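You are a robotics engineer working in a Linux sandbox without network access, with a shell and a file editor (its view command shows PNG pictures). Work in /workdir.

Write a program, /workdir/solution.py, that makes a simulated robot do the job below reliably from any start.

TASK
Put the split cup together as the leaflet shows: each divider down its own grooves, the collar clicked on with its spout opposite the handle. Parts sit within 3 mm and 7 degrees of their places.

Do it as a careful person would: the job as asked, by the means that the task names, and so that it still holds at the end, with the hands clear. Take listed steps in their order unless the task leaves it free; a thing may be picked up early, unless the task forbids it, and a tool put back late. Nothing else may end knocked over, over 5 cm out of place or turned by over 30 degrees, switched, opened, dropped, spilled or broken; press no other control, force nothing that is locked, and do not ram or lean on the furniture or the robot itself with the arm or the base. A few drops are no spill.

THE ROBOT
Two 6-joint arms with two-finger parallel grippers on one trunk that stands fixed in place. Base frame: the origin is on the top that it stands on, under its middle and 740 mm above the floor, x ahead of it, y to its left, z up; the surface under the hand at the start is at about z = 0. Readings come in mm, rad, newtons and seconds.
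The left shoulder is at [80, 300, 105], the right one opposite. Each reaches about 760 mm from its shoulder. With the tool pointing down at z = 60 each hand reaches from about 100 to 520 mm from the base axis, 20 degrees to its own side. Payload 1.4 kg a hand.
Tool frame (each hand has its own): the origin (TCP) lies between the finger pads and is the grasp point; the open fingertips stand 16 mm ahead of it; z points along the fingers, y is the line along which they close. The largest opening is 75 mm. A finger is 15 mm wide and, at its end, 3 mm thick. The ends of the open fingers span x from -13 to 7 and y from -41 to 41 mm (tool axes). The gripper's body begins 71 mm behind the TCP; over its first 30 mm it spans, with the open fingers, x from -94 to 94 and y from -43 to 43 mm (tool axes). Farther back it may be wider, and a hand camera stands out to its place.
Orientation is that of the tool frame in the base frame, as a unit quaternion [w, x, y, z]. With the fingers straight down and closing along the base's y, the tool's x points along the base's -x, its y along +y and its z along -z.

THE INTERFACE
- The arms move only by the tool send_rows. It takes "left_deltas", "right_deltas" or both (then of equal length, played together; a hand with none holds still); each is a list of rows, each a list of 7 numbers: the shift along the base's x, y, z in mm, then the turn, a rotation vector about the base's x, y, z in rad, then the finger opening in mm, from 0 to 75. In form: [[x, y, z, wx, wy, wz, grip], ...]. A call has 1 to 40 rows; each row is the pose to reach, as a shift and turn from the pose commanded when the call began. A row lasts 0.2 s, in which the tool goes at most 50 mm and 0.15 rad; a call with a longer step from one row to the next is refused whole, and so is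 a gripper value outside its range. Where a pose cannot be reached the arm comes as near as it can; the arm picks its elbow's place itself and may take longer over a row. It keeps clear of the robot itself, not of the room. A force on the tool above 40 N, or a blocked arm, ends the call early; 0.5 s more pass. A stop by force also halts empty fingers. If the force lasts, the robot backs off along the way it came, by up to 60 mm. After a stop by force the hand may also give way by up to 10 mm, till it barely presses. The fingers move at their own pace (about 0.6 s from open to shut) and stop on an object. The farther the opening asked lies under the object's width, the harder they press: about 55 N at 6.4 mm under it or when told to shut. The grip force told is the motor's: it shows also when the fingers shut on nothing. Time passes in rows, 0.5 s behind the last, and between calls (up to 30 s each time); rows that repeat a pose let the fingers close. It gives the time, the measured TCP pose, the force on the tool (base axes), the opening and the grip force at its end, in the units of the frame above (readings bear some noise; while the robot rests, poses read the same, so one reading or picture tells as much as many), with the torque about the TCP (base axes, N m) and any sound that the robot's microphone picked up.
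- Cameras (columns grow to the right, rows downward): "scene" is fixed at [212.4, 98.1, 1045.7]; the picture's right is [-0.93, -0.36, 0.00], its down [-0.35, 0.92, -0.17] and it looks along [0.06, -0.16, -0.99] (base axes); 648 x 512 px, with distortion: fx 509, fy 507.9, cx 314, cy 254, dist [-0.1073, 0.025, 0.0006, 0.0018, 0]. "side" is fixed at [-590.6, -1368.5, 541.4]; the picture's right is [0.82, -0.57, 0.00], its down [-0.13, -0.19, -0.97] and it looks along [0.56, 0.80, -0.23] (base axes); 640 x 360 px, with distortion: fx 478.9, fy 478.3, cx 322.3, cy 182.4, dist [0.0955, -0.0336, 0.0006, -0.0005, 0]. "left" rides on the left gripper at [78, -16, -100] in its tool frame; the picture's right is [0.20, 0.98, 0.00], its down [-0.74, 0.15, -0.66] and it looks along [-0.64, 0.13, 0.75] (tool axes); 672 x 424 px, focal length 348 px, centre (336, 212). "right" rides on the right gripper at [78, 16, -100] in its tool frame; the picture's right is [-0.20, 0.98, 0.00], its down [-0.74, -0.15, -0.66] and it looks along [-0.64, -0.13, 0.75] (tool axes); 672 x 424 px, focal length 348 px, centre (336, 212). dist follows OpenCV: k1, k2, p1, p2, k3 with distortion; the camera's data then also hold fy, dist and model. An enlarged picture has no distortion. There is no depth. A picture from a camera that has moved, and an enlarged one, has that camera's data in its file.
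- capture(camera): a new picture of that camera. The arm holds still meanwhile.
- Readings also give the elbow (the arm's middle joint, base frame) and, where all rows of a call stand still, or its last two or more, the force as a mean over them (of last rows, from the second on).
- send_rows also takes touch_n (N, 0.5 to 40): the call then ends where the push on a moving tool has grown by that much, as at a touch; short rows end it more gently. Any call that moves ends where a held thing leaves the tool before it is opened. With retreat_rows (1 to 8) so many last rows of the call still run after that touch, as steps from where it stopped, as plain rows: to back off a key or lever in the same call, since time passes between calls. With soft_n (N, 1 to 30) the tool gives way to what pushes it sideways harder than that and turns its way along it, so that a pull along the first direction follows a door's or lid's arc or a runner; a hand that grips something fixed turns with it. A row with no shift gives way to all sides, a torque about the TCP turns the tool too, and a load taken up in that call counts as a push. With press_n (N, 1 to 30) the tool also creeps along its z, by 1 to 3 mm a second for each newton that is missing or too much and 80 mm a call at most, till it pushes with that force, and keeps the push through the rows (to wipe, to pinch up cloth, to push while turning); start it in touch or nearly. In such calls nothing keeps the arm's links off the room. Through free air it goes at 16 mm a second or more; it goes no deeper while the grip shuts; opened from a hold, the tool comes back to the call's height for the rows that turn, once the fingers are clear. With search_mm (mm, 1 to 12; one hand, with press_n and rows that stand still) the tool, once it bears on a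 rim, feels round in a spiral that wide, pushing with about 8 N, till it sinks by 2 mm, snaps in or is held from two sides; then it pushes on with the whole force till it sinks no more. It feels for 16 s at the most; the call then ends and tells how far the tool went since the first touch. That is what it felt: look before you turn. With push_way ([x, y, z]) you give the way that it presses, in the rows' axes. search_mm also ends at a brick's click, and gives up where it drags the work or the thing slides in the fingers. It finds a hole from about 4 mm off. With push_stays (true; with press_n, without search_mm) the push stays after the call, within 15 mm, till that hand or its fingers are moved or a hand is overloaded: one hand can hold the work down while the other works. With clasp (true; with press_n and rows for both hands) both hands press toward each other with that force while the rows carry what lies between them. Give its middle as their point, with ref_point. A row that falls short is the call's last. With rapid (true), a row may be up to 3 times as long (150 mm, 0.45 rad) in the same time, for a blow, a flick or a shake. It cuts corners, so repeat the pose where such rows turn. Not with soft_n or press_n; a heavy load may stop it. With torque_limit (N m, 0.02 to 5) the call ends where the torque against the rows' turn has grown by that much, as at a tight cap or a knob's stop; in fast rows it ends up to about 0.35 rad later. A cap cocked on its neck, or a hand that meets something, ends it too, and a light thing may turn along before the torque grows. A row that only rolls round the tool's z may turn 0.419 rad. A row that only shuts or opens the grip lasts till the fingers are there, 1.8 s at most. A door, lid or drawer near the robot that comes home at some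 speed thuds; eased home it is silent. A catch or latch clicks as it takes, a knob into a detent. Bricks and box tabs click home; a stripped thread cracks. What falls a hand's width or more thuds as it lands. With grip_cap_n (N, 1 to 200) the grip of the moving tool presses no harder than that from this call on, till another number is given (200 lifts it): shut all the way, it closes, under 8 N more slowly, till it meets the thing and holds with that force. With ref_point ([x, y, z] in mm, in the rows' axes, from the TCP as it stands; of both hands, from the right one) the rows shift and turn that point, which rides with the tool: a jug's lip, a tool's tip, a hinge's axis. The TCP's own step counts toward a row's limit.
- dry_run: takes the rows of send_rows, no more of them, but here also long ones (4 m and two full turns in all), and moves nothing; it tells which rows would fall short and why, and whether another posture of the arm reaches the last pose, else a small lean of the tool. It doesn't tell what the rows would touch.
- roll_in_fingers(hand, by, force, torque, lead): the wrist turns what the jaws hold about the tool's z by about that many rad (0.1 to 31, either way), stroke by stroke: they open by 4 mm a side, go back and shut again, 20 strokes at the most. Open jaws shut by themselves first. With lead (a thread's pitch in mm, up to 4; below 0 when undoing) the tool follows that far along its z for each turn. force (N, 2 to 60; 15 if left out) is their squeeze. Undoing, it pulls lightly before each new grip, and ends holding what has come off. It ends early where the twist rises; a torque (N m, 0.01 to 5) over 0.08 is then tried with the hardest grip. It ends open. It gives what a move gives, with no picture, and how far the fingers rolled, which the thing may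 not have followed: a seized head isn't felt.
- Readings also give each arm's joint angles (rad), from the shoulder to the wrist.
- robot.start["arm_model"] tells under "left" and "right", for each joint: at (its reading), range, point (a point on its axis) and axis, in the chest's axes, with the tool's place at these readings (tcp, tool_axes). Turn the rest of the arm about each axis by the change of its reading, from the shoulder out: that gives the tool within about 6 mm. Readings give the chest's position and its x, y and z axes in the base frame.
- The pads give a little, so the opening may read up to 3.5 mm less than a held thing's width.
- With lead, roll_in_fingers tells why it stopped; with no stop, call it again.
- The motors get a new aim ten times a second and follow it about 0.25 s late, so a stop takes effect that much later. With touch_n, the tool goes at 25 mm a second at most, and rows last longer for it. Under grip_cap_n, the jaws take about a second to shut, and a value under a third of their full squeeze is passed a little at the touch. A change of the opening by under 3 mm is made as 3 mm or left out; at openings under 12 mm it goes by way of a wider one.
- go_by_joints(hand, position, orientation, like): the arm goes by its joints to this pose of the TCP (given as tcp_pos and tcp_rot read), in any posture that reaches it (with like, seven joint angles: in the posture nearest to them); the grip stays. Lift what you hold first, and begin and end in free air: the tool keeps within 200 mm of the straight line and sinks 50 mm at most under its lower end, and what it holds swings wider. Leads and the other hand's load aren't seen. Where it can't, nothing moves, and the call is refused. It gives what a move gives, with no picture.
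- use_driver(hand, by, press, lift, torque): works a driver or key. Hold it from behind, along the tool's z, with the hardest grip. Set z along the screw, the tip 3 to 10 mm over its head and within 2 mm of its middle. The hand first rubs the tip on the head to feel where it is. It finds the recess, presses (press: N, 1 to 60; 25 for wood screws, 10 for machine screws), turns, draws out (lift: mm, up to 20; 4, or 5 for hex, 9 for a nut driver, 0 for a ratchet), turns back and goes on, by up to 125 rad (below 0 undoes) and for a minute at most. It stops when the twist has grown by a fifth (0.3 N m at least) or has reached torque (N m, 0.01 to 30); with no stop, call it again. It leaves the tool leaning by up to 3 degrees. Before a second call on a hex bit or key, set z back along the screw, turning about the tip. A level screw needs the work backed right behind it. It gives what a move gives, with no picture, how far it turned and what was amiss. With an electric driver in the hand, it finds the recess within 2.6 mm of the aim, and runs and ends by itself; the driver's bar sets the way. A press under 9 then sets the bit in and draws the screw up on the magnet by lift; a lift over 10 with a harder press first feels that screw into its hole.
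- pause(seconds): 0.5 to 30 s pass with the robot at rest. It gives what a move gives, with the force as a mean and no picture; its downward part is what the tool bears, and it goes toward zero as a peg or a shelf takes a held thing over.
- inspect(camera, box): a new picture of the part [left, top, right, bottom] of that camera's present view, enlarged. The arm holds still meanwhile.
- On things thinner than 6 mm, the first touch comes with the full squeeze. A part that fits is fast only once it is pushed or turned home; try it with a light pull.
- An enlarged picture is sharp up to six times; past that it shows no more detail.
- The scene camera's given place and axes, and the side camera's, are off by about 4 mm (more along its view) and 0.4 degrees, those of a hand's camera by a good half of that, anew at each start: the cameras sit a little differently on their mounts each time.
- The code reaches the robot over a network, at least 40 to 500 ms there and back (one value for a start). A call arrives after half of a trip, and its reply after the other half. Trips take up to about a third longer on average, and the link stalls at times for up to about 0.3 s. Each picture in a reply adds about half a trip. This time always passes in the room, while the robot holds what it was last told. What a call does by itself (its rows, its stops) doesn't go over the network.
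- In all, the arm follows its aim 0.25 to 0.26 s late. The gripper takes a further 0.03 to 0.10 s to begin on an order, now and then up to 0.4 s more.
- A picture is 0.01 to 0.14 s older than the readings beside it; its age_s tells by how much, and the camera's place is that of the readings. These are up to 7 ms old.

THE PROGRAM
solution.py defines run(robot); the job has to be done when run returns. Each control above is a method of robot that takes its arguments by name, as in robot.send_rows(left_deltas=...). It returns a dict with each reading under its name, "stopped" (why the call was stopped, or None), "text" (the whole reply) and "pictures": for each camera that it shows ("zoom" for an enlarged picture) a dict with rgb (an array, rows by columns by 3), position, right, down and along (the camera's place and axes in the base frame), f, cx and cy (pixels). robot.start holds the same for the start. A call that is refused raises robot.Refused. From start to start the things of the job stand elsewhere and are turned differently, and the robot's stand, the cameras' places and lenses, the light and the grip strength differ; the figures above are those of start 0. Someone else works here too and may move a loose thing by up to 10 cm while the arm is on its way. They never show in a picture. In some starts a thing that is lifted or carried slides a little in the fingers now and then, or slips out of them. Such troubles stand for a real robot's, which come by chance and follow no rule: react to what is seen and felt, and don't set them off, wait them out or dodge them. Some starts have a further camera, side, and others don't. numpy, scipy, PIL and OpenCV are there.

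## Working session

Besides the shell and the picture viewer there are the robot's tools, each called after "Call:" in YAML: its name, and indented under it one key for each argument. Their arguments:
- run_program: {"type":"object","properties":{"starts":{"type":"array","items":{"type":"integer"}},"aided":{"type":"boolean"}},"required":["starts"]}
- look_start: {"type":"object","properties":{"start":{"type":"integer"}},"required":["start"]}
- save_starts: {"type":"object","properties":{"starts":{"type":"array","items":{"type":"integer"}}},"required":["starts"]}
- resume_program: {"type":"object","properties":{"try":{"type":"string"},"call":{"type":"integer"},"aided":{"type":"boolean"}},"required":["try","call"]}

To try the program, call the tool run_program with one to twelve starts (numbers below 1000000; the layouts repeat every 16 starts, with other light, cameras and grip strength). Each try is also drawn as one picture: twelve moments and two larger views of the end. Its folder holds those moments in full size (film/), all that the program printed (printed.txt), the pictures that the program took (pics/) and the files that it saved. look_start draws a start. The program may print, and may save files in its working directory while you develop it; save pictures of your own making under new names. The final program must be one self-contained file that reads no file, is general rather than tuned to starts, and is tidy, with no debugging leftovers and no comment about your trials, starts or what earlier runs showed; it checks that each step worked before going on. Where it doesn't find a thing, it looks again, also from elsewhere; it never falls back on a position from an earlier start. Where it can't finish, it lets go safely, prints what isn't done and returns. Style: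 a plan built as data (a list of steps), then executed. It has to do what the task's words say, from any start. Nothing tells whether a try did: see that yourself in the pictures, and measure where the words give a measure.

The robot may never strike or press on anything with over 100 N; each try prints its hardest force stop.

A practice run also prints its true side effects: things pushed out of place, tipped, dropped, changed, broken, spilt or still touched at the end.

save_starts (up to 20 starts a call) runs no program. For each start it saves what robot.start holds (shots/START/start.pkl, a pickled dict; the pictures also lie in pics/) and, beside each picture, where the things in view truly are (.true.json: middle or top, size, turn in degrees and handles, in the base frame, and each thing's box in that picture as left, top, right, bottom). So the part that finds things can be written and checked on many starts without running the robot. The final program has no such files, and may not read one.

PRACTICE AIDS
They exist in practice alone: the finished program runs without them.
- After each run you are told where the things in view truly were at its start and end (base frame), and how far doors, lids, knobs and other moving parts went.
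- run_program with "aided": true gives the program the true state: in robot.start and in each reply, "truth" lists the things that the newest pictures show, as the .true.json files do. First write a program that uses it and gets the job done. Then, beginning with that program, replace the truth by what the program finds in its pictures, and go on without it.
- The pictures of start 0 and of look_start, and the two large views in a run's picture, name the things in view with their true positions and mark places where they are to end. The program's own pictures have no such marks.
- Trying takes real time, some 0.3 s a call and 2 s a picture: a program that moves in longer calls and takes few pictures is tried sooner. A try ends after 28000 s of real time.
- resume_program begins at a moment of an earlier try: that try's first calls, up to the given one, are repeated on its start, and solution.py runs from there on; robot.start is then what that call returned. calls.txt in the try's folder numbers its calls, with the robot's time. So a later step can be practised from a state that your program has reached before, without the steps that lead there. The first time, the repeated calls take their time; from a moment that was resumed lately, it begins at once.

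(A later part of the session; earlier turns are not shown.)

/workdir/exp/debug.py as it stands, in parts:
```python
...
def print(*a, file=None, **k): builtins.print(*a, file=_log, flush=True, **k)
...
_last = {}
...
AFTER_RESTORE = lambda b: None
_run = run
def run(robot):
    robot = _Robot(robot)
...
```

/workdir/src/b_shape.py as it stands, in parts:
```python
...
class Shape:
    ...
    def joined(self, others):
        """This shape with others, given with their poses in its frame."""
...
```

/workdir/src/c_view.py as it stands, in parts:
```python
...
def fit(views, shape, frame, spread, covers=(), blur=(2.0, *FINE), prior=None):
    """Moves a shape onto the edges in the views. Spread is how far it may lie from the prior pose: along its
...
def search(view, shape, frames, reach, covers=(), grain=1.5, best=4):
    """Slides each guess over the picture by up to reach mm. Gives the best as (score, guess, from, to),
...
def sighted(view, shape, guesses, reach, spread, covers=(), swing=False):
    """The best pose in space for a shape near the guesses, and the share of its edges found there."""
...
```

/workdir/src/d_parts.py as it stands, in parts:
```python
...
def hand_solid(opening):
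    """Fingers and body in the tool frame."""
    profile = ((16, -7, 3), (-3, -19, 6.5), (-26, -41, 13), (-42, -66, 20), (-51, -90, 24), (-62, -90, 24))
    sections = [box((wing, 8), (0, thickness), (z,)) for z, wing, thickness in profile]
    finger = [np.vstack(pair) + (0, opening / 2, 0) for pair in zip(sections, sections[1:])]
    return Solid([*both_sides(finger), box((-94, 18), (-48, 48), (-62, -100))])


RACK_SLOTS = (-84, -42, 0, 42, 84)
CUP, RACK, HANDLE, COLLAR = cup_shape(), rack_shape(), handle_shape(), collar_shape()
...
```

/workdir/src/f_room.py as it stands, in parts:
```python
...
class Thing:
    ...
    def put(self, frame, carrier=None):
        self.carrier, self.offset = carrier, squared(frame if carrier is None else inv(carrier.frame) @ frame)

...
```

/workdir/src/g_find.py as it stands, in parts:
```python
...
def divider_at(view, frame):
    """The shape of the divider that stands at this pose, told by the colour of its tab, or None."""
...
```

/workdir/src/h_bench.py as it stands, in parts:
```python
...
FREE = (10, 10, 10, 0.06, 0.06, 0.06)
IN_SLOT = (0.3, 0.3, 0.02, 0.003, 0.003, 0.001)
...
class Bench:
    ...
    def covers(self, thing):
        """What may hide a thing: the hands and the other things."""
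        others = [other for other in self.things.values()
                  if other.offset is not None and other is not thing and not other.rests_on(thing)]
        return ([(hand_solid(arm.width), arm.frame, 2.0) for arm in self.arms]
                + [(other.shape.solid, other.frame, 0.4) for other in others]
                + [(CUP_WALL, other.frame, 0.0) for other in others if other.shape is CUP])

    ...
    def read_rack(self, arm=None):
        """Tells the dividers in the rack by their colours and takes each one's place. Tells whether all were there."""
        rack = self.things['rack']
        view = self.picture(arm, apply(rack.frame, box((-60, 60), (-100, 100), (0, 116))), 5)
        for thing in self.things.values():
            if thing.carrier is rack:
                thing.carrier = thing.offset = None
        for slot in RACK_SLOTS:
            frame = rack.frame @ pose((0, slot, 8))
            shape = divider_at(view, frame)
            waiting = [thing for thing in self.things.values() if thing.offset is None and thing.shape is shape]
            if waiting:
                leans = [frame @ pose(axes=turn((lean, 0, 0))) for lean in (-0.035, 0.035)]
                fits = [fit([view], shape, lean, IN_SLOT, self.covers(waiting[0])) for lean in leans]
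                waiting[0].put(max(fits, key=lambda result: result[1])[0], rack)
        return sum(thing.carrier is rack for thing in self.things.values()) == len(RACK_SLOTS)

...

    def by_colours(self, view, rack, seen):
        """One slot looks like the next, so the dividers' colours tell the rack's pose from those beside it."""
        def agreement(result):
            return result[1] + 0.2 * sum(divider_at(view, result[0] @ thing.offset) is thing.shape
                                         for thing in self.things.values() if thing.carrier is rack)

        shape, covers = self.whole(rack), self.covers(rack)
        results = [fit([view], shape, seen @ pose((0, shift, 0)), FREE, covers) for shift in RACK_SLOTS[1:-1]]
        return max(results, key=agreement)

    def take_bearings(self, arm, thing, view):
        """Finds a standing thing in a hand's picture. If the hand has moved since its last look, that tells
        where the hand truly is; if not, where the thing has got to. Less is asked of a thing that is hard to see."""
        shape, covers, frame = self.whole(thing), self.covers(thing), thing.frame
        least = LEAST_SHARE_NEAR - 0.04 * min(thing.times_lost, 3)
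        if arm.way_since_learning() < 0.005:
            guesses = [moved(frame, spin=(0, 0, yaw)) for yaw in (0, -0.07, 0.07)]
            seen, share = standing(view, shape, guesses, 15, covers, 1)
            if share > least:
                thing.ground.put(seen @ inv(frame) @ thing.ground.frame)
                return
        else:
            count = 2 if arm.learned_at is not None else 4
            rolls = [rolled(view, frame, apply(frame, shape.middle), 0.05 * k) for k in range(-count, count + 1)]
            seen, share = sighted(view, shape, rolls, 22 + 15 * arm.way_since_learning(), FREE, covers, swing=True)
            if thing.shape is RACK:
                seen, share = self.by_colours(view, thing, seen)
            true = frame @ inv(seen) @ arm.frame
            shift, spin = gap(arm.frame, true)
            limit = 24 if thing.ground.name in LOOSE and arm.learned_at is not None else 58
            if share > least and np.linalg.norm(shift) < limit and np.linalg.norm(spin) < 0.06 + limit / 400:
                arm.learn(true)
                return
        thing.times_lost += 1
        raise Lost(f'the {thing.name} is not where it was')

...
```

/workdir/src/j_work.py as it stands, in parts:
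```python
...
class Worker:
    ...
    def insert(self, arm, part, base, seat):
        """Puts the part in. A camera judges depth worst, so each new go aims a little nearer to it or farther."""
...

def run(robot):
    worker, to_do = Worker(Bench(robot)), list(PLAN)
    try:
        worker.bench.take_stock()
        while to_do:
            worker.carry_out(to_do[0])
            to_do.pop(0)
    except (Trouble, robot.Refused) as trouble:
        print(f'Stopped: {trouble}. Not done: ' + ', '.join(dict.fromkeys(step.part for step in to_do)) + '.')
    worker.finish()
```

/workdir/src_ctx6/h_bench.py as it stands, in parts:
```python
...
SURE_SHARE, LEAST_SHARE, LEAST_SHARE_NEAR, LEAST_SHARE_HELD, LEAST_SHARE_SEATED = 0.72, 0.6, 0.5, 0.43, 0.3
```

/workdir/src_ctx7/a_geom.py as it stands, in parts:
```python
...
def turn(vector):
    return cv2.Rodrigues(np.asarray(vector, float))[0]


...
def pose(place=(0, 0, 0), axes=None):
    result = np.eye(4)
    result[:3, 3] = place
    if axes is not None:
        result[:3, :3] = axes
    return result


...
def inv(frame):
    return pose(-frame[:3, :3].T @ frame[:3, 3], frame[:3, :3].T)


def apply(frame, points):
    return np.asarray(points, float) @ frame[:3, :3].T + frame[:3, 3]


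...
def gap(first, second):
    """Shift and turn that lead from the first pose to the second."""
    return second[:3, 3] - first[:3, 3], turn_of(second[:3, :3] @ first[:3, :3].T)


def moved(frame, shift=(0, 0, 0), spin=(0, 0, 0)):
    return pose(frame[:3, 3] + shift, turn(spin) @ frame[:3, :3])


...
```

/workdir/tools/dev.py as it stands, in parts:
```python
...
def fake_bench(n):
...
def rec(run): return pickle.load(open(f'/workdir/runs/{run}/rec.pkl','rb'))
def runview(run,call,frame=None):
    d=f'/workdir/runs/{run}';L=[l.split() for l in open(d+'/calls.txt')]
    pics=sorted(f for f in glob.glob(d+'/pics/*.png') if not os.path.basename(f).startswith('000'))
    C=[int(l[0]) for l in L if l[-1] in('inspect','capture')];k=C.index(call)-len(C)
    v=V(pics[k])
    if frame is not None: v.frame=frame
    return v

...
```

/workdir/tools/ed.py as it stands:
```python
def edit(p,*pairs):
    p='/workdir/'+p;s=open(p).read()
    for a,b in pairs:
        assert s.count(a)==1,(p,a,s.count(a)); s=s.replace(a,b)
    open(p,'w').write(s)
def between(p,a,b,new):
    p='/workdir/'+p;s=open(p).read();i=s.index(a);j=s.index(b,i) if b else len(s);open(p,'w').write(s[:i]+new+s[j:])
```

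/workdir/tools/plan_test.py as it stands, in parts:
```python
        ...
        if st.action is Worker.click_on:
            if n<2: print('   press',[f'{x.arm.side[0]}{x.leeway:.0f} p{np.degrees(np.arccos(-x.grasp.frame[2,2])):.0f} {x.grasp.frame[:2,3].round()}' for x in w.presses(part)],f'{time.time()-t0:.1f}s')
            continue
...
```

```bash
cd /workdir && cat > tools/rack_test.py <<'EOF'
exec(open('/workdir/tools/dev.py').read())
import re,sys
runs=sorted(os.path.basename(d) for d in glob.glob('/workdir/runs/03[12]_*'))
SET={'now':(0.3,0.3,0.02,0.003,0.003,0.001),'tight':(0.08,0.08,0.02,0.001,0.001,0.001),'rigid':(0.01,0.01,0.01,1e-4,1e-4,1e-4)}
out={k:[] for k in SET}
for run in runs:
    L=open(f'/workdir/runs/{run}/log.txt').read()
    m=re.search(r'#(\d+) find rack True',L); call=int(m.group(1))+1
    R=[r for r in rec(run) if r['kind']=='bearings' and r['thing']=='rack'][:2]
    rackT=R[0]['frame']; sv=runview(run,call); row=[]
    for k,spread in SET.items():
        parts=[]
        for slot in RACK_SLOTS:
            frame=rackT@pose((0,slot,8)); sh=divider_at(sv,frame)
            cov=[(RACK.solid,rackT,.4)]+[(s.solid,rackT@T,.4) for s,T in parts]
            fits=[fit([sv],sh,frame@pose(axes=turn((l,0,0))),spread,cov) for l in(-.035,.035)]
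            parts.append((sh,inv(rackT)@max(fits,key=lambda r:r[1])[0]))
        whole=RACK.joined(parts); s=[]
        for r in R:
            v=runview(run,r['call'],r['view']); s.append(fit([v],whole,rackT,FREE,[(hand_solid(30),r['true'],2.)])[1])
        out[k].append(min(s)); row.append(f"{k} {min(s):.2f} "+''.join('+' if T[1,2]>0 else '-' for _,T in parts))
    print(run,*row,sep='  ',flush=True)
for k in out: print(k,np.mean(out[k]).round(3),np.min(out[k]).round(3))
EOF
timeout 550 python3 tools/rack_test.py
```

```text
031_start104  now 0.61 -----  tight 0.68 ----+  rigid 0.49 --+++
031_start69  now 0.72 -----  tight 0.82 -----  rigid 0.83 -----
031_start80  now 0.48 +++++  tight 0.84 +++++  rigid 0.63 ++-+-
031_start81  now 0.72 -----  tight 0.79 -----  rigid 0.47 --+-+
031_start83  now 0.83 +++++  tight 0.82 +++++  rigid 0.83 +++++
031_start84  now 0.72 +++++  tight 0.83 +++++  rigid 0.83 +++++
031_start85  now 0.85 +++++  tight 0.85 +++++  rigid 0.84 +++++
031_start86  now 0.70 -----  tight 0.81 -----  rigid 0.81 -----
031_start87  now 0.75 +++++  tight 0.84 +++++  rigid 0.84 +++++
031_start88  now 0.71 +++++  tight 0.81 +++++  rigid 0.81 +++++
031_start89  now 0.73 +++++  tight 0.83 +++++  rigid 0.83 +++++
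031_start98  now 0.73 -----  tight 0.83 -----  rigid 0.83 -----
032_start100  now 0.84 +++++  tight 0.85 +++++  rigid 0.85 +++++
032_start101  now 0.83 -----  tight 0.75 -----  rigid 0.83 -----
032_start102  now 0.61 +++++  tight 0.81 +++++  rigid 0.83 +++++
032_start90  now 0.49 +++++  tight 0.72 ++-++  rigid 0.40 -+-+-
032_start91  now 0.64 +++++  tight 0.82 +++++  rigid 0.83 +++++
032_start92  now 0.68 ++-++  tight 0.70 ++-++  rigid 0.70 ++-++
032_start93  now 0.74 -----  tight 0.85 -----  rigid 0.83 -----
032_start94  now 0.84 +++++  tight 0.84 +++++  rigid 0.83 +++++
032_start95  now 0.82 +++++  tight 0.82 +++++  rigid 0.82 +++++
032_start96  now 0.57 +++++  tight 0.54 +++--  rigid 0.36 --+--
032_start97  now 0.79 -----  tight 0.69 ---+-  rigid 0.49 --+++
032_start99  now 0.74 -----  tight 0.84 -----  rigid 0.84 -----
now 0.715 0.483
tight 0.791 0.538
rigid 0.736 0.364
```

```bash
cd /workdir && cat > /tmp/e.py <<'EOF'
import sys
sys.path.insert(0,'tools')
from ed import edit
edit('src/h_bench.py',
("""                fits = [fit([view], shape, lean, IN_SLOT, self.covers(waiting[0])) for lean in leans]
                waiting[0].put(max(fits, key=lambda result: result[1])[0], rack)
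""","""                covers = self.covers(waiting[0])
                waiting[0].put(max(leans, key=lambda lean: fit([view], shape, lean, IN_SLOT, covers)[1]), rack)
"""),
('''        """Tells the dividers in the rack by their colours and takes each one's place. Tells whether all were there."""
''','''        """Notes each slot's divider, by its colour, and which way it leans. Tells whether all were there."""
'''))
EOF
python3 /tmp/e.py
sed -i "s/parts.append((sh,inv(rackT)@max(fits,key=lambda r:r\[1\])\[0\]))/parts.append((sh,inv(rackT)@frame@pose(axes=turn(((-.035,.035)[int(fits[1][1]>fits[0][1])],0,0)))))/; s/^SET=.*/SET={'snap':(0.3,0.3,0.02,0.003,0.003,0.001),'snap2':(0.6,0.6,0.02,0.003,0.003,0.001),'snap3':(0.6,0.6,0.02,0.001,0.001,0.001)}/; s/03\[12\]_/03[012]_/" tools/rack_test.py; timeout 550 python3 tools/rack_test.py
```

```text
030_start68  snap 0.82 +++++  snap2 0.82 +++++  snap3 0.82 +++++
030_start69  snap 0.63 -----  snap2 0.63 -----  snap3 0.63 -----
030_start70  snap 0.85 +++++  snap2 0.85 +++++  snap3 0.85 +++++
030_start72  snap 0.47 --++-  snap2 0.45 --+-+  snap3 0.45 --+-+
030_start73  snap 0.85 -----  snap2 0.85 -----  snap3 0.85 -----
030_start74  snap 0.85 +++++  snap2 0.85 +++++  snap3 0.85 +++++
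030_start75  snap 0.82 -----  snap2 0.82 -----  snap3 0.82 -----
030_start76  snap 0.85 +++++  snap2 0.85 +++++  snap3 0.85 +++++
030_start77  snap 0.84 -----  snap2 0.84 -----  snap3 0.84 -----
030_start78  snap 0.81 +++++  snap2 0.81 +++++  snap3 0.81 +++++
030_start79  snap 0.83 +++++  snap2 0.83 +++++  snap3 0.83 +++++
030_start82  snap 0.82 -----  snap2 0.82 -----  snap3 0.82 -----
031_start104  snap 0.81 -----  snap2 0.81 -----  snap3 0.81 -----
031_start69  snap 0.83 -----  snap2 0.83 -----  snap3 0.83 -----
031_start80  snap 0.84 +++++  snap2 0.84 +++++  snap3 0.84 +++++
031_start81  snap 0.80 -----  snap2 0.80 -----  snap3 0.80 -----
031_start83  snap 0.83 +++++  snap2 0.83 +++++  snap3 0.83 +++++
031_start84  snap 0.83 +++++  snap2 0.83 +++++  snap3 0.83 +++++
031_start85  snap 0.84 +++++  snap2 0.84 +++++  snap3 0.84 +++++
031_start86  snap 0.81 -----  snap2 0.81 -----  snap3 0.81 -----
031_start87  snap 0.84 +++++  snap2 0.84 +++++  snap3 0.84 +++++
031_start88  snap 0.81 +++++  snap2 0.81 +++++  snap3 0.81 +++++
031_start89  snap 0.83 +++++  snap2 0.83 +++++  snap3 0.83 +++++
031_start98  snap 0.83 -----  snap2 0.83 -----  snap3 0.83 -----
032_start100  snap 0.85 +++++  snap2 0.85 +++++  snap3 0.85 +++++
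032_start101  snap 0.83 -----  snap2 0.83 -----  snap3 0.83 -----
032_start102  snap 0.83 +++++  snap2 0.83 +++++  snap3 0.83 +++++
032_start90  snap 0.84 +++++  snap2 0.84 +++++  snap3 0.84 +++++
032_start91  snap 0.83 +++++  snap2 0.83 +++++  snap3 0.83 +++++
032_start92  snap 0.70 ++-++  snap2 0.70 ++-++  snap3 0.70 ++-++
032_start93  snap 0.84 -----  snap2 0.84 -----  snap3 0.84 -----
032_start94  snap 0.83 +++++  snap2 0.83 +++++  snap3 0.83 +++++
032_start95  snap 0.82 +++++  snap2 0.82 +++++  snap3 0.82 +++++
032_start96  snap 0.83 +++++  snap2 0.83 +++++  snap3 0.83 +++++
032_start97  snap 0.85 -----  snap2 0.85 -----  snap3 0.85 -----
032_start99  snap 0.84 -----  snap2 0.84 -----  snap3 0.84 -----
snap 0.812 0.466
snap2 0.812 0.454
snap3 0.812 0.454
```

```bash
cd /workdir && cat > /tmp/e.py <<'EOF'
import sys
sys.path.insert(0,'tools')
from ed import edit, between
between('src/h_bench.py','    def by_colours(','    def take_bearings(','''    def rack_near(self, view, rack, seen):
        """The rack's pose near a first sighting, and the share of its edges found. One slot looks like the next,
        so the dividers' colours decide. If few edges match, each divider is tried leaning the other way."""
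        def agreement(result):
            return result[1] + 0.2 * sum(divider_at(view, result[0] @ each.offset) is each.shape for each in dividers)

        dividers, covers = [thing for thing in self.things.values() if thing.carrier is rack], self.covers(rack)
        seen, share = max([fit([view], self.whole(rack), seen @ pose((0, shift, 0)), FREE, covers)
                           for shift in RACK_SLOTS[1:-1]], key=agreement)
        for divider in dividers if share < SURE_SHARE else ():
            offset = divider.offset
            divider.offset = pose(offset[:3, 3], offset[:3, :3].T)
            other = fit([view], self.whole(rack), seen, FREE, covers)
            if other[1] > share + 0.03:
                seen, share = other
            else:
                divider.offset = offset
        return seen, share

''')
edit('src/h_bench.py',("self.by_colours(view, thing, seen)","self.rack_near(view, thing, seen)"))
EOF
python3 /tmp/e.py
cat > tools/rack_test2.py <<'EOF'
exec(open('/workdir/tools/dev.py').read())
import re,sys
rng=np.random.default_rng(1)
for run in sys.argv[1:]:
    n=int(run.split('start')[1]); L=open(f'/workdir/runs/{run}/log.txt').read()
    call=int(re.search(r'#(\d+) find rack True',L).group(1))+1
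    r=[r for r in rec(run) if r['kind']=='bearings' and r['thing']=='rack'][0]
    for wrong in (0,1,2,2,3):
        b=fake_bench(n); rack=b.things['rack']; rack.put(r['frame']); sv=runview(run,call); b.picture=lambda *a,**k: sv
        b.read_rack(); D=sorted([t for t in b.things.values() if t.carrier is rack],key=lambda t:t.offset[1,3])
        sg=lambda: ''.join('+' if t.offset[1,2]>0 else '-' for t in D); s0=sg()
        for t in rng.permutation(D)[:wrong]: t.offset=pose(t.offset[:3,3],t.offset[:3,:3].T)
        s1=sg(); v=runview(run,r['call'],r['view']); b.covers=lambda t: [(hand_solid(30),r['true'],2.)]
        t0=time.time(); G=moved(r['frame'],rng.normal(0,3,3),rng.normal(0,.015,3))
        seen,share=sighted(v,b.whole(rack),[G],30,FREE,b.covers(rack),swing=True); seen,sh2=b.rack_near(v,rack,seen)
        print(run,s0,s1,sg(),f'{share:.2f} {sh2:.2f}',apply(seen,(0,0,108))-apply(r['frame'],(0,0,108)),np.degrees(gap(seen,r['frame'])[1]),f'{time.time()-t0:.1f}s',flush=True)
EOF
timeout 550 python3 tools/rack_test2.py 030_start72 032_start92 032_start90 032_start97 031_start85
```

```text
030_start72 --++- --++- ----- 0.64 0.84 [1.64 1.29 0.43] [ 0.15 -0.21  0.23] 0.9s
030_start72 --++- --+-- --+-- 0.79 0.79 [1.57 1.26 0.45] [ 0.13 -0.15  0.23] 0.5s
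030_start72 --++- -++-- ----- 0.53 0.84 [1.64 1.29 0.43] [ 0.15 -0.22  0.23] 0.9s
030_start72 --++- +--+- ----- 0.59 0.84 [1.64 1.29 0.43] [ 0.15 -0.21  0.23] 0.9s
030_start72 --++- ++-+- ++-+- 0.54 0.53 [-5.51  1.75  1.99] [-0.56  2.67 -0.73] 0.9s
032_start92 ++-++ ++-++ +++++ 0.71 0.82 [0.54 0.12 0.17] [-0.04 -0.11  0.06] 0.9s
032_start92 ++-++ -+-++ +++++ 0.58 0.82 [0.53 0.11 0.17] [-0.05 -0.1   0.06] 0.9s
032_start92 ++-++ +-+++ +++++ 0.70 0.82 [0.54 0.12 0.17] [-0.04 -0.11  0.06] 0.9s
032_start92 ++-++ ++--- ----- 0.52 0.60 [-6.41  0.39  1.14] [-0.96  2.99 -0.59] 0.9s
032_start92 ++-++ -++-+ +++++ 0.45 0.82 [0.54 0.12 0.17] [-0.04 -0.11  0.06] 0.9s
032_start90 +++++ +++++ +++++ 0.85 0.85 [0.89 0.1  0.14] [-0.05 -0.03  0.03] 0.5s
032_start90 +++++ ++++- ++++- 0.72 0.72 [0.9  0.25 0.25] [-0.  -0.1 -0. ] 0.5s
032_start90 +++++ -++-+ ----- 0.44 0.64 [-6.13  0.55  1.57] [ 0.06  2.99 -0.65] 1.0s
032_start90 +++++ +-++- +++++ 0.57 0.85 [0.89 0.1  0.14] [-0.05 -0.03  0.03] 0.9s
032_start90 +++++ -+--+ ----- 0.49 0.64 [-6.13  0.52  1.54] [-0.02  3.   -0.65] 0.9s
032_start97 ----- ----- ----- 0.86 0.85 [-1.92 -0.37  0.36] [ 0.12 -0.09  0.16] 0.5s
032_start97 ----- -+--- -+--- 0.74 0.72 [-1.9  -0.35  0.33] [ 0.16 -0.05  0.16] 0.5s
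032_start97 ----- -++-- ----- 0.66 0.85 [-1.91 -0.37  0.36] [ 0.12 -0.09  0.16] 0.9s
032_start97 ----- ---++ ----- 0.61 0.85 [-1.91 -0.37  0.35] [ 0.11 -0.09  0.17] 0.9s
032_start97 ----- +-+-+ ----- 0.53 0.85 [-1.92 -0.37  0.35] [ 0.11 -0.09  0.17] 0.9s
031_start85 +++++ +++++ +++++ 0.86 0.86 [0.41 0.47 0.28] [-0.04 -0.1   0.07] 0.5s
031_start85 +++++ ++-++ ++-++ 0.77 0.77 [0.36 0.43 0.27] [-0.06 -0.07  0.11] 0.5s
031_start85 +++++ +-+-+ +++++ 0.62 0.86 [0.41 0.47 0.28] [-0.04 -0.1   0.07] 1.0s
031_start85 +++++ +++-- +++++ 0.65 0.86 [0.41 0.47 0.28] [-0.04 -0.1   0.07] 1.0s
031_start85 +++++ +--+- ++--- 0.45 0.54 [-4.64  9.19  3.3 ] [ 1.42  1.   -1.67] 1.0s
```

```bash
cd /workdir && cat tools/handle_stats.py; for n in 030 031 032; do python3 tools/handle_stats.py $n; done
```

```text
import re,glob,sys,numpy as np
for d in sorted(sum([glob.glob(f'/workdir/runs/{a}_start*/log.txt') for a in sys.argv[1:]],[])):
    T=open(d).read();i=T.find('STEP 5');j=T.find('STEP 6')
    if i<0: continue
    o='';rel=None;pre=None;eye=''
    for l in T[i:j].split('\n'):
        m=re.search(r'REL \[([^\]]*)\] y([-\d.]+) t\[([^\]]*)\]',l)
        if m: rel=np.array(m.group(1).split(),float);t=np.array(m.group(3).split(),float)
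        m=re.search(r'CHOOSE handle: (\w+).*pitch (\d+).*final True',l)
        if m: o+=f' {m.group(1)[0]}{m.group(2)}'
        m=re.search(r'at (\d+): aside ([\d.]+) above ([-\d.]+)',l)
        if m and m.group(1)=='66': pre=rel
        if m and m.group(1)=='48' and pre is not None:
            o+=f" | {pre[0]:.1f},{pre[1]:.1f} {'OK' if float(m.group(3))<4.5 else 'x%.0f'%float(m.group(3))} {rel[0]:.1f},{rel[1]:.1f}";pre=None
        m=re.search(r'SEATED handle \w+ (\[[^\]]*\])',l)
        if m: o+=' S'+m.group(1)
    print(d[14:25],o)
030_start68  l30 | -82.0,-2.3 OK -82.4,-0.8 S[ 0.1 -0.2  0. ]
030_start70  l30 | -82.2,0.4 x16 -82.2,-0.9 | -80.2,1.9 OK -82.5,0.4 S[-0.  -0.1  0.6]
030_start72  l15 | -82.9,-0.6 x7 -82.4,-0.3 | -84.4,1.2 x16 -84.6,1.5 | -82.6,-1.9 x16 -83.1,-1.2 | -81.0,-1.8 OK -81.2,-0.8 S[-0.2 -0.5  0.3]
030_start73  l15 | -82.8,-1.7 x16 -83.8,-0.2 | -85.0,1.8 x16 -85.1,2.1 | -83.0,-0.9 x16 -83.3,-0.6 | -81.3,-0.9 OK -80.2,-2.4 S[-0.1 -0.3  0.3]
030_start74  l30 | -83.1,-1.2 OK -82.0,-1.3 S[ 0.1 -0.2  0.1]
030_start75  l30 | -82.5,1.7 OK -81.9,1.4 S[ 2.2 -0.5 -1. ]
030_start76  l15 | -83.2,-1.2 x8 -81.8,-1.4 | -85.6,1.5 x16 -85.1,1.4 | -83.3,-0.9 OK -82.2,-0.7 S[ 0.2 -0.1 -0.1]
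030_start77  l45 | -83.1,-1.3 OK -81.7,-1.6 S[-0.1 -0.1  0.5]
030_start78  l15 | -82.0,-1.4 OK -82.2,-0.5 S[ 0.2 -0.3  0.2]
030_start79  l15 | -83.1,-2.3 x16 -83.9,-1.0 | -82.4,-2.0 x7 -81.9,-1.2 S[ 0.1 -0.1  0.1]
030_start82  l15 | -84.1,-0.9 x16 -83.3,-1.3 | -85.2,0.6 x15 -85.3,1.9 | -83.4,-0.7 x15 -83.0,-1.6 | -81.5,-1.9 OK -81.3,-1.1 S[ 0.  -0.2  0.1]
031_start10  l15 | -82.1,-1.1 OK -81.6,-0.8 S[ 0.  -0.3  0.2]
031_start69  l30 | -81.9,-1.7 OK -81.2,-2.4 S[ 0.2 -0.2  0. ]
031_start80  l15 | -80.9,-1.1 OK -81.5,-0.6 S[-0.2 -0.5  0.5]
031_start81  l30 | -81.9,0.9 OK -82.1,0.6 S[ 1.8 -0.1 -0.4]
031_start83  l15 | -81.3,-0.6 OK -80.7,-1.7 S[-0.2 -0.4  0.4]
031_start84  l30 | -81.6,-1.8 OK -81.0,-2.4 S[ 0.1 -0.1  0.1]
031_start85  l30 | -81.5,-1.6 OK -82.1,-1.2 S[ 0.3 -0.1 -0.1]
031_start86  l30 | -81.2,0.3 OK -81.4,0.4 S[ 1.6 -0.3 -0.3]
031_start87  l45 | -81.3,-0.6 OK -81.4,-1.5 S[-0.1 -0.2  0.4]
031_start88  l15 | -81.6,-1.2 OK -82.0,-0.9 S[ 0.  -0.3  0.3]
031_start89  l15 | -81.5,-0.7 OK -81.4,-1.3 S[0.3 0.1 0.1]
031_start98  l15 | -82.1,-0.9 OK -81.2,-1.4 S[ 0.2 -0.1  0. ]
032_start10  l15 | -81.1,-2.3 OK -81.7,-1.3 S[0.3 0.  0.3]
032_start10  l30 | -81.5,-1.8 OK -81.6,-1.6 S[ 0.2 -0.  -0.1]
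032_start10  l30 | -81.2,0.3 OK -81.2,0.6 S[ 0.2  0.2 -0.1]
032_start90  l30 | -82.3,-0.9 OK -82.2,-0.9 S[ 0.5 -0.3  0.3]
032_start91  l30 | -80.6,1.6 OK -81.6,0.2 S[ 2.1 -0.3 -0.8]
032_start92  l15 | -81.8,-1.9 OK -82.1,-1.2 S[ 0.4 -0.  -0.1]
032_start93  l45 | -81.4,-1.9 OK -81.9,-1.2 S[-0.  -0.1  0.1]
032_start94  l15 | -81.5,-1.9 OK -81.6,-1.2 S[-0.  -0.4  0.3]
032_start95  l15 | -81.8,-1.1 OK -81.6,-0.6 S[-0.1 -1.7  0.2]
032_start96  l15 | -81.6,-1.4 OK -81.7,-0.5 S[ 0.1 -1.5  0. ]
032_start97  l30 | -81.2,1.0 OK -81.7,-0.1 S[ 2.6 -0.4 -1. ]
032_start99  l15 | -80.9,-0.1 OK -82.4,-1.0 S[ 0.1 -0.2 -0. ]
```

```bash
cd /workdir && cat > /tmp/e.py <<'EOF'
import sys
sys.path.insert(0,'tools')
from ed import edit, between
edit('src/j_work.py',
("""def run(robot):
    worker""",'''def run(robot):
    """Works through the plan. Whatever stops it, what is held is put down and what is left to do is told."""
    worker'''),
("""    except (Trouble, robot.Refused) as trouble:
        print(f'Stopped""","""    except Exception as trouble:
        print(f'Stopped"""))
edit('exp/debug.py',
("""_run = run
""","""_co = Worker.carry_out
def _carry(self, step):
    try: return _co(self, step)
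    except Trouble: raise
    except Exception: traceback.print_exc(file=_log); builtins.print(traceback.format_exc()[-300:]); raise
Worker.carry_out = _carry
_rn = Bench.rack_near
def _rn2(self, view, rack, seen):
    r = _rn(self, view, rack, seen); _last['fit'] = (view, rack.shape, r); return r
Bench.rack_near = _rn2
_run = run
"""))
EOF
python3 /tmp/e.py && sh tools/build.sh debug && echo ok
```

```text
ok
```

Call:
run_program:
  starts: [103,105,106,107,108,109,110,111,112,113,114,115]

```text
start 103: the program ran to its end; ended at 550 s after 294 calls; force stops 0; side effects: none; picture: runs/033_start103/film.png
truly, at the start (base frame, mm): purple divider middle [399.0, 180.0, 62.0], turned -90.0 degrees; teal divider middle [357.0, 180.0, 62.0], turned -90.0 degrees; teal divider middle [441.0, 180.0, 62.0], turned -90.0 degrees; pink divider middle [273.0, 180.0, 62.0], turned -90.0 degrees; pink divider middle [315.0, 180.0, 62.0], turned -90.0 degrees; black handle middle [303.0, -215.0, 32.0], turned -45.0 degrees; flow comb middle [278.0, -350.0, 24.0], turned 0.0 degrees; spout collar middle [506.0, -368.0, 14.0], turned -71.0 degrees; split cup middle [338.0, -52.0, 48.0], turned -90.0 degrees; cup leaflet middle [611.0, 30.0, 133.0], turned -83.0 degrees
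truly, at the end (base frame, mm): purple divider middle [340.0, -60.0, 59.0], turned -91.0 degrees; teal divider middle [323.0, -60.0, 59.0], turned -91.0 degrees; teal divider middle [356.0, -61.0, 59.0], turned -91.0 degrees; pink divider middle [306.0, -60.0, 59.0], turned -91.0 degrees; pink divider middle [374.0, -62.0, 59.0], turned -91.0 degrees; black handle middle [342.0, 22.0, 51.0], turned -91.0 degrees; flow comb middle [339.0, -122.0, 115.0], turned 90.0 degrees; spout collar middle [340.0, -71.0, 99.0], turned -90.0 degrees

start 105: the program ran to its end; ended at 511 s after 300 calls; force stops 0; side effects: none; picture: runs/033_start105/film.png
truly, at the start (base frame, mm): purple divider middle [399.0, 180.0, 62.0], turned -90.0 degrees; teal divider middle [357.0, 180.0, 62.0], turned -90.0 degrees; teal divider middle [441.0, 180.0, 62.0], turned -90.0 degrees; pink divider middle [273.0, 180.0, 62.0], turned -90.0 degrees; pink divider middle [315.0, 180.0, 62.0], turned -90.0 degrees; black handle middle [204.0, -393.0, 32.0], turned -63.0 degrees; flow comb middle [278.0, -350.0, 24.0], turned 0.0 degrees; spout collar middle [419.0, -225.0, 14.0], turned 81.0 degrees; split cup middle [338.0, -52.0, 48.0], turned -90.0 degrees; cup leaflet middle [635.0, 31.0, 133.0], turned -90.0 degrees
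truly, at the end (base frame, mm): purple divider middle [339.0, -60.0, 59.0], turned -90.0 degrees; teal divider middle [355.0, -60.0, 59.0], turned -89.0 degrees; teal divider middle [322.0, -60.0, 59.0], turned -89.0 degrees; pink divider middle [372.0, -60.0, 59.0], turned -89.0 degrees; pink divider middle [305.0, -59.0, 59.0], turned -90.0 degrees; black handle middle [338.0, 23.0, 51.0], turned -89.0 degrees; flow comb middle [338.0, -122.0, 115.0], turned 90.0 degrees; spout collar middle [339.0, -71.0, 99.0], turned -90.0 degrees

start 106: the program ran to its end; ended at 411 s after 257 calls; force stops 0; side effects: none; picture: runs/033_start106/film.png
truly, at the start (base frame, mm): purple divider middle [399.0, 180.0, 62.0], turned -90.0 degrees; teal divider middle [357.0, 180.0, 62.0], turned -90.0 degrees; teal divider middle [441.0, 180.0, 62.0], turned -90.0 degrees; pink divider middle [273.0, 180.0, 62.0], turned -90.0 degrees; pink divider middle [315.0, 180.0, 62.0], turned -90.0 degrees; black handle middle [486.0, 24.0, 32.0], turned -79.0 degrees; flow comb middle [278.0, -350.0, 24.0], turned 0.0 degrees; spout collar middle [533.0, -358.0, 14.0], turned -162.0 degrees; split cup middle [338.0, -52.0, 48.0], turned -90.0 degrees; cup leaflet middle [630.0, -27.0, 133.0], turned -92.0 degrees
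truly, at the end (base frame, mm): purple divider middle [339.0, -59.0, 59.0], turned -90.0 degrees; teal divider middle [356.0, -61.0, 59.0], turned -90.0 degrees; teal divider middle [322.0, -60.0, 59.0], turned -90.0 degrees; pink divider middle [373.0, -59.0, 59.0], turned -90.0 degrees; pink divider middle [305.0, -59.0, 59.0], turned -90.0 degrees; black handle middle [339.0, 22.0, 51.0], turned -90.0 degrees; flow comb middle [339.0, -122.0, 115.0], turned -90.0 degrees; spout collar middle [339.0, -71.0, 99.0], turned -90.0 degrees

start 107: the program ran to its end; ended at 474 s after 296 calls; force stops 0; side effects: none; picture: runs/033_start107/film.png
truly, at the start (base frame, mm): purple divider middle [225.0, 56.0, 62.0], turned -45.0 degrees; teal divider middle [196.0, 26.0, 62.0], turned -45.0 degrees; teal divider middle [255.0, 85.0, 62.0], turned -45.0 degrees; pink divider middle [136.0, -34.0, 62.0], turned -45.0 degrees; pink divider middle [166.0, -4.0, 62.0], turned -45.0 degrees; black handle middle [225.0, -162.0, 32.0], turned 108.0 degrees; flow comb middle [515.0, -404.0, 24.0], turned 45.0 degrees; spout collar middle [552.0, -282.0, 14.0], turned -71.0 degrees; split cup middle [347.0, -152.0, 48.0], turned -45.0 degrees; cup leaflet middle [501.0, 60.0, 133.0], turned -46.0 degrees
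truly, at the end (base frame, mm): purple divider middle [353.0, -157.0, 59.0], turned -47.0 degrees; teal divider middle [341.0, -169.0, 59.0], turned -47.0 degrees; teal divider middle [366.0, -145.0, 59.0], turned -47.0 degrees; pink divider middle [329.0, -180.0, 59.0], turned -47.0 degrees; pink divider middle [379.0, -134.0, 59.0], turned -47.0 degrees; black handle middle [297.0, -96.0, 51.0], turned -47.0 degrees; flow comb middle [396.0, -201.0, 115.0], turned 133.0 degrees; spout collar middle [361.0, -164.0, 99.0], turned -46.0 degrees; split cup middle [348.0, -151.0, 48.0], turned -47.0 degrees

start 108: the program ran to its end; ended at 476 s after 292 calls; force stops 0; side effects: none; picture: runs/033_start108/film.png
truly, at the start (base frame, mm): purple divider middle [399.0, 180.0, 62.0], turned -90.0 degrees; teal divider middle [357.0, 180.0, 62.0], turned -90.0 degrees; teal divider middle [441.0, 180.0, 62.0], turned -90.0 degrees; pink divider middle [273.0, 180.0, 62.0], turned -90.0 degrees; pink divider middle [315.0, 180.0, 62.0], turned -90.0 degrees; black handle middle [346.0, -219.0, 32.0], turned -172.0 degrees; flow comb middle [278.0, -350.0, 24.0], turned 0.0 degrees; spout collar middle [435.0, -386.0, 14.0], turned 27.0 degrees; split cup middle [338.0, -52.0, 48.0], turned -90.0 degrees; cup leaflet middle [584.0, 20.0, 133.0], turned -92.0 degrees
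truly, at the end (base frame, mm): purple divider middle [339.0, -60.0, 59.0], turned -91.0 degrees; teal divider middle [355.0, -60.0, 59.0], turned -91.0 degrees; teal divider middle [322.0, -59.0, 59.0], turned -91.0 degrees; pink divider middle [373.0, -59.0, 59.0], turned -91.0 degrees; pink divider middle [305.0, -57.0, 59.0], turned -91.0 degrees; black handle middle [340.0, 23.0, 51.0], turned -91.0 degrees; flow comb middle [337.0, -121.0, 115.0], turned -91.0 degrees; spout collar middle [338.0, -70.0, 99.0], turned -91.0 degrees

start 109: the program ran to its end; ended at 452 s after 265 calls; force stops 0; side effects: none; picture: runs/033_start109/film.png
truly, at the start (base frame, mm): purple divider middle [399.0, 180.0, 62.0], turned -90.0 degrees; teal divider middle [357.0, 180.0, 62.0], turned -90.0 degrees; teal divider middle [441.0, 180.0, 62.0], turned -90.0 degrees; pink divider middle [273.0, 180.0, 62.0], turned -90.0 degrees; pink divider middle [315.0, 180.0, 62.0], turned -90.0 degrees; black handle middle [472.0, -161.0, 32.0], turned -83.0 degrees; flow comb middle [278.0, -350.0, 24.0], turned 0.0 degrees; spout collar middle [443.0, -345.0, 14.0], turned 156.0 degrees; split cup middle [338.0, -52.0, 48.0], turned -90.0 degrees; cup leaflet middle [633.0, 25.0, 133.0], turned -95.0 degrees
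truly, at the end (base frame, mm): purple divider middle [341.0, -60.0, 59.0], turned -90.0 degrees; teal divider middle [324.0, -58.0, 59.0], turned -90.0 degrees; teal divider middle [358.0, -58.0, 59.0], turned -90.0 degrees; pink divider middle [307.0, -58.0, 59.0], turned -90.0 degrees; pink divider middle [375.0, -58.0, 59.0], turned -90.0 degrees; black handle middle [341.0, 24.0, 51.0], turned -90.0 degrees; flow comb middle [341.0, -121.0, 115.0], turned -91.0 degrees; spout collar middle [341.0, -70.0, 99.0], turned -91.0 degrees

start 110: the program ran to its end; ended at 628 s after 292 calls; force stops 0; side effects: none; picture: runs/033_start110/film.png
truly, at the start (base frame, mm): purple divider middle [399.0, 180.0, 62.0], turned -90.0 degrees; teal divider middle [357.0, 180.0, 62.0], turned -90.0 degrees; teal divider middle [441.0, 180.0, 62.0], turned -90.0 degrees; pink divider middle [273.0, 180.0, 62.0], turned -90.0 degrees; pink divider middle [315.0, 180.0, 62.0], turned -90.0 degrees; black handle middle [172.0, -258.0, 32.0], turned -164.0 degrees; flow comb middle [278.0, -350.0, 24.0], turned 0.0 degrees; spout collar middle [453.0, -356.0, 14.0], turned 51.0 degrees; split cup middle [338.0, -52.0, 48.0], turned -90.0 degrees; cup leaflet middle [602.0, -2.0, 133.0], turned -84.0 degrees
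truly, at the end (base frame, mm): purple divider middle [341.0, -61.0, 59.0], turned -89.0 degrees; teal divider middle [358.0, -60.0, 59.0], turned -89.0 degrees; teal divider middle [324.0, -61.0, 59.0], turned -90.0 degrees; pink divider middle [374.0, -60.0, 59.0], turned -89.0 degrees; pink divider middle [307.0, -60.0, 59.0], turned -89.0 degrees; black handle middle [340.0, 22.0, 51.0], turned -89.0 degrees; flow comb middle [340.0, -122.0, 115.0], turned 89.0 degrees; spout collar middle [341.0, -71.0, 99.0], turned -91.0 degrees

start 111: the program ran to its end; ended at 548 s after 286 calls; force stops 0; side effects: none; picture: runs/033_start111/film.png
truly, at the start (base frame, mm): purple divider middle [399.0, 180.0, 62.0], turned -90.0 degrees; teal divider middle [357.0, 180.0, 62.0], turned -90.0 degrees; teal divider middle [441.0, 180.0, 62.0], turned -90.0 degrees; pink divider middle [273.0, 180.0, 62.0], turned -90.0 degrees; pink divider middle [315.0, 180.0, 62.0], turned -90.0 degrees; black handle middle [204.0, -375.0, 32.0], turned 137.0 degrees; flow comb middle [278.0, -350.0, 24.0], turned 0.0 degrees; spout collar middle [358.0, -224.0, 14.0], turned 159.0 degrees; split cup middle [338.0, -52.0, 48.0], turned -90.0 degrees; cup leaflet middle [627.0, -32.0, 133.0], turned -94.0 degrees
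truly, at the end (base frame, mm): purple divider middle [340.0, -59.0, 59.0], turned -89.0 degrees; teal divider middle [323.0, -59.0, 59.0], turned -89.0 degrees; teal divider middle [357.0, -59.0, 59.0], turned -89.0 degrees; pink divider middle [306.0, -60.0, 59.0], turned -89.0 degrees; pink divider middle [374.0, -59.0, 59.0], turned -89.0 degrees; black handle middle [339.0, 23.0, 51.0], turned -89.0 degrees; flow comb middle [341.0, -121.0, 115.0], turned 91.0 degrees; spout collar middle [340.0, -71.0, 99.0], turned -89.0 degrees

start 112: the program ran to its end; ended at 484 s after 279 calls; force stops 0; side effects: none; picture: runs/033_start112/film.png
truly, at the start (base frame, mm): purple divider middle [399.0, 180.0, 62.0], turned -90.0 degrees; teal divider middle [357.0, 180.0, 62.0], turned -90.0 degrees; teal divider middle [441.0, 180.0, 62.0], turned -90.0 degrees; pink divider middle [273.0, 180.0, 62.0], turned -90.0 degrees; pink divider middle [315.0, 180.0, 62.0], turned -90.0 degrees; black handle middle [428.0, -196.0, 32.0], turned -55.0 degrees; flow comb middle [278.0, -350.0, 24.0], turned 0.0 degrees; spout collar middle [524.0, -347.0, 14.0], turned -130.0 degrees; split cup middle [338.0, -52.0, 48.0], turned -90.0 degrees; cup leaflet middle [652.0, 13.0, 133.0], turned -90.0 degrees
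truly, at the end (base frame, mm): purple divider middle [341.0, -59.0, 59.0], turned -90.0 degrees; teal divider middle [357.0, -60.0, 59.0], turned -90.0 degrees; teal divider middle [324.0, -59.0, 59.0], turned -90.0 degrees; pink divider middle [374.0, -59.0, 59.0], turned -90.0 degrees; pink divider middle [306.0, -59.0, 59.0], turned -90.0 degrees; black handle middle [340.0, 23.0, 51.0], turned -90.0 degrees; flow comb middle [341.0, -122.0, 115.0], turned 90.0 degrees; spout collar middle [340.0, -70.0, 99.0], turned -90.0 degrees

start 113: the program ran to its end; ended at 493 s after 310 calls; force stops 0; side effects: none; picture: runs/033_start113/film.png
truly, at the start (base frame, mm): purple divider middle [225.0, 56.0, 62.0], turned -45.0 degrees; teal divider middle [196.0, 26.0, 62.0], turned -45.0 degrees; teal divider middle [255.0, 85.0, 62.0], turned -45.0 degrees; pink divider middle [136.0, -34.0, 62.0], turned -45.0 degrees; pink divider middle [166.0, -4.0, 62.0], turned -45.0 degrees; black handle middle [266.0, -409.0, 32.0], turned -154.0 degrees; flow comb middle [515.0, -404.0, 24.0], turned 45.0 degrees; spout collar middle [662.0, -343.0, 14.0], turned 96.0 degrees; cup leaflet middle [536.0, 67.0, 133.0], turned -46.0 degrees; split cup middle [347.0, -152.0, 48.0], turned -45.0 degrees
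truly, at the end (base frame, mm): purple divider middle [354.0, -158.0, 59.0], turned -46.0 degrees; teal divider middle [366.0, -145.0, 59.0], turned -46.0 degrees; teal divider middle [342.0, -169.0, 59.0], turned -46.0 degrees; pink divider middle [379.0, -132.0, 59.0], turned -46.0 degrees; pink divider middle [330.0, -181.0, 59.0], turned -46.0 degrees; black handle middle [296.0, -98.0, 51.0], turned -46.0 degrees; flow comb middle [397.0, -202.0, 115.0], turned 134.0 degrees; spout collar middle [362.0, -165.0, 99.0], turned -46.0 degrees; split cup middle [349.0, -151.0, 48.0], turned -46.0 degrees

start 114: the program ran to its end; ended at 564 s after 304 calls; force stops 0; side effects: none; picture: runs/033_start114/film.png
truly, at the start (base frame, mm): purple divider middle [399.0, 180.0, 62.0], turned -90.0 degrees; teal divider middle [357.0, 180.0, 62.0], turned -90.0 degrees; teal divider middle [441.0, 180.0, 62.0], turned -90.0 degrees; pink divider middle [273.0, 180.0, 62.0], turned -90.0 degrees; pink divider middle [315.0, 180.0, 62.0], turned -90.0 degrees; black handle middle [453.0, -101.0, 32.0], turned 11.0 degrees; flow comb middle [278.0, -350.0, 24.0], turned 0.0 degrees; spout collar middle [401.0, -370.0, 14.0], turned 54.0 degrees; split cup middle [338.0, -52.0, 48.0], turned -90.0 degrees; cup leaflet middle [610.0, -64.0, 133.0], turned -90.0 degrees
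truly, at the end (base frame, mm): purple divider middle [340.0, -60.0, 59.0], turned -90.0 degrees; teal divider middle [357.0, -60.0, 59.0], turned -90.0 degrees; teal divider middle [323.0, -59.0, 59.0], turned -90.0 degrees; pink divider middle [374.0, -60.0, 59.0], turned -90.0 degrees; pink divider middle [306.0, -58.0, 59.0], turned -90.0 degrees; black handle middle [340.0, 23.0, 51.0], turned -90.0 degrees; flow comb middle [340.0, -121.0, 115.0], turned 90.0 degrees; spout collar middle [340.0, -70.0, 99.0], turned -90.0 degrees

start 115: the program ran to its end; ended at 509 s after 271 calls; force stops 0; side effects: none; picture: runs/033_start115/film.png
truly, at the start (base frame, mm): purple divider middle [399.0, 180.0, 62.0], turned -90.0 degrees; teal divider middle [357.0, 180.0, 62.0], turned -90.0 degrees; teal divider middle [441.0, 180.0, 62.0], turned -90.0 degrees; pink divider middle [273.0, 180.0, 62.0], turned -90.0 degrees; pink divider middle [315.0, 180.0, 62.0], turned -90.0 degrees; black handle middle [469.0, -151.0, 32.0], turned 88.0 degrees; flow comb middle [278.0, -350.0, 24.0], turned 0.0 degrees; spout collar middle [405.0, -330.0, 14.0], turned 118.0 degrees; split cup middle [338.0, -52.0, 48.0], turned -90.0 degrees; cup leaflet middle [645.0, -54.0, 133.0], turned -88.0 degrees
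truly, at the end (base frame, mm): purple divider middle [338.0, -61.0, 59.0], turned -90.0 degrees; teal divider middle [356.0, -60.0, 59.0], turned -90.0 degrees; teal divider middle [322.0, -60.0, 59.0], turned -90.0 degrees; pink divider middle [373.0, -60.0, 59.0], turned -90.0 degrees; pink divider middle [305.0, -59.0, 59.0], turned -89.0 degrees; black handle middle [339.0, 22.0, 51.0], turned -90.0 degrees; flow comb middle [338.0, -122.0, 115.0], turned -91.0 degrees; spout collar middle [339.0, -71.0, 99.0], turned -90.0 degrees
```

```bash
cd /workdir; python3 tools/health.py 033 | cut -c1-260; python3 tools/handle_stats.py 033 | cut -c1-120
```

```text
033_start103 gauges 3 3 3 3 3 5 4 3 low {} | 
033_start105 gauges 3 3 4 3 3 4 4 4 low {} | 
033_start106 gauges 4 4 3 3 3 4 3 3 low {} | 
033_start107 gauges 3 4 3 4 4 5 3 3 low {} | >the collar is not where it was.
033_start108 gauges 3 3 4 3 4 4 3 4 low {} | [handle] #152 !! stopped in row 9 (right hand): the force on the tool changed by as much as was ask
033_start109 gauges 3 4 3 3 3 4 3 3 low {} | 
033_start110 gauges 4 3 4 4 3 4 4 3 low {} | 
033_start111 gauges 3 4 3 3 4 4 4 5 low {} | [handle] #156 !! stopped in row 9 (right hand): the force on the tool changed by as much as was ask
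033_start112 gauges 4 3 5 3 3 5 3 4 low {} | [purple divider] cup hand off 17
033_start113 gauges 3 4 4 3 3 5 4 4 low {} | 
033_start114 gauges 4 3 4 3 3 5 4 3 low {} | [handle] #152 !! stopped in row 15 (right hand): the force on the tool changed by as much as was as
033_start115 gauges 4 4 4 4 3 4 3 3 low {} | 
033_start10  l45 | -80.8,-1.7 OK -81.7,-0.7 S[ 0.2 -0.1  0.2]
033_start10  l15 | -81.3,-1.4 OK -82.2,-0.3 S[ 0.3 -0.2 -0.1]
033_start10  l30 | -80.9,-2.2 OK -81.9,-0.8 S[-0.2 -0.7  0.4]
033_start10  l30 | -81.5,-0.4 OK -81.7,-0.1 S[ 1.4 -0.1 -0.3]
033_start10  l15 | -81.7,-2.6 OK -81.4,-2.2 S[ 0.  -0.3  0. ]
033_start10  l45 | -82.4,-1.1 OK -81.1,-2.5 S[ 0.2 -0.1  0.1]
033_start11  l15 | -80.5,-1.1 OK -81.6,-1.0 S[ 0.5 -0.   0.2]
033_start11  l15 | -82.4,-0.6 OK -81.8,-1.2 S[ 0.2 -0.1  0.2]
033_start11  l15 | -82.1,-0.4 OK -82.2,-0.7 S[-0.1 -0.4  0.5]
033_start11  l30 | -81.6,0.6 OK -82.3,-0.5 S[ 0.4  0.2 -0. ]
033_start11  l15 | -81.4,-1.3 OK -82.0,-0.9 S[-0.1 -0.1  0.1]
033_start11  l15 | -81.2,-0.9 OK -81.7,0.2 S[-0.1 -0.5  0.5]
```

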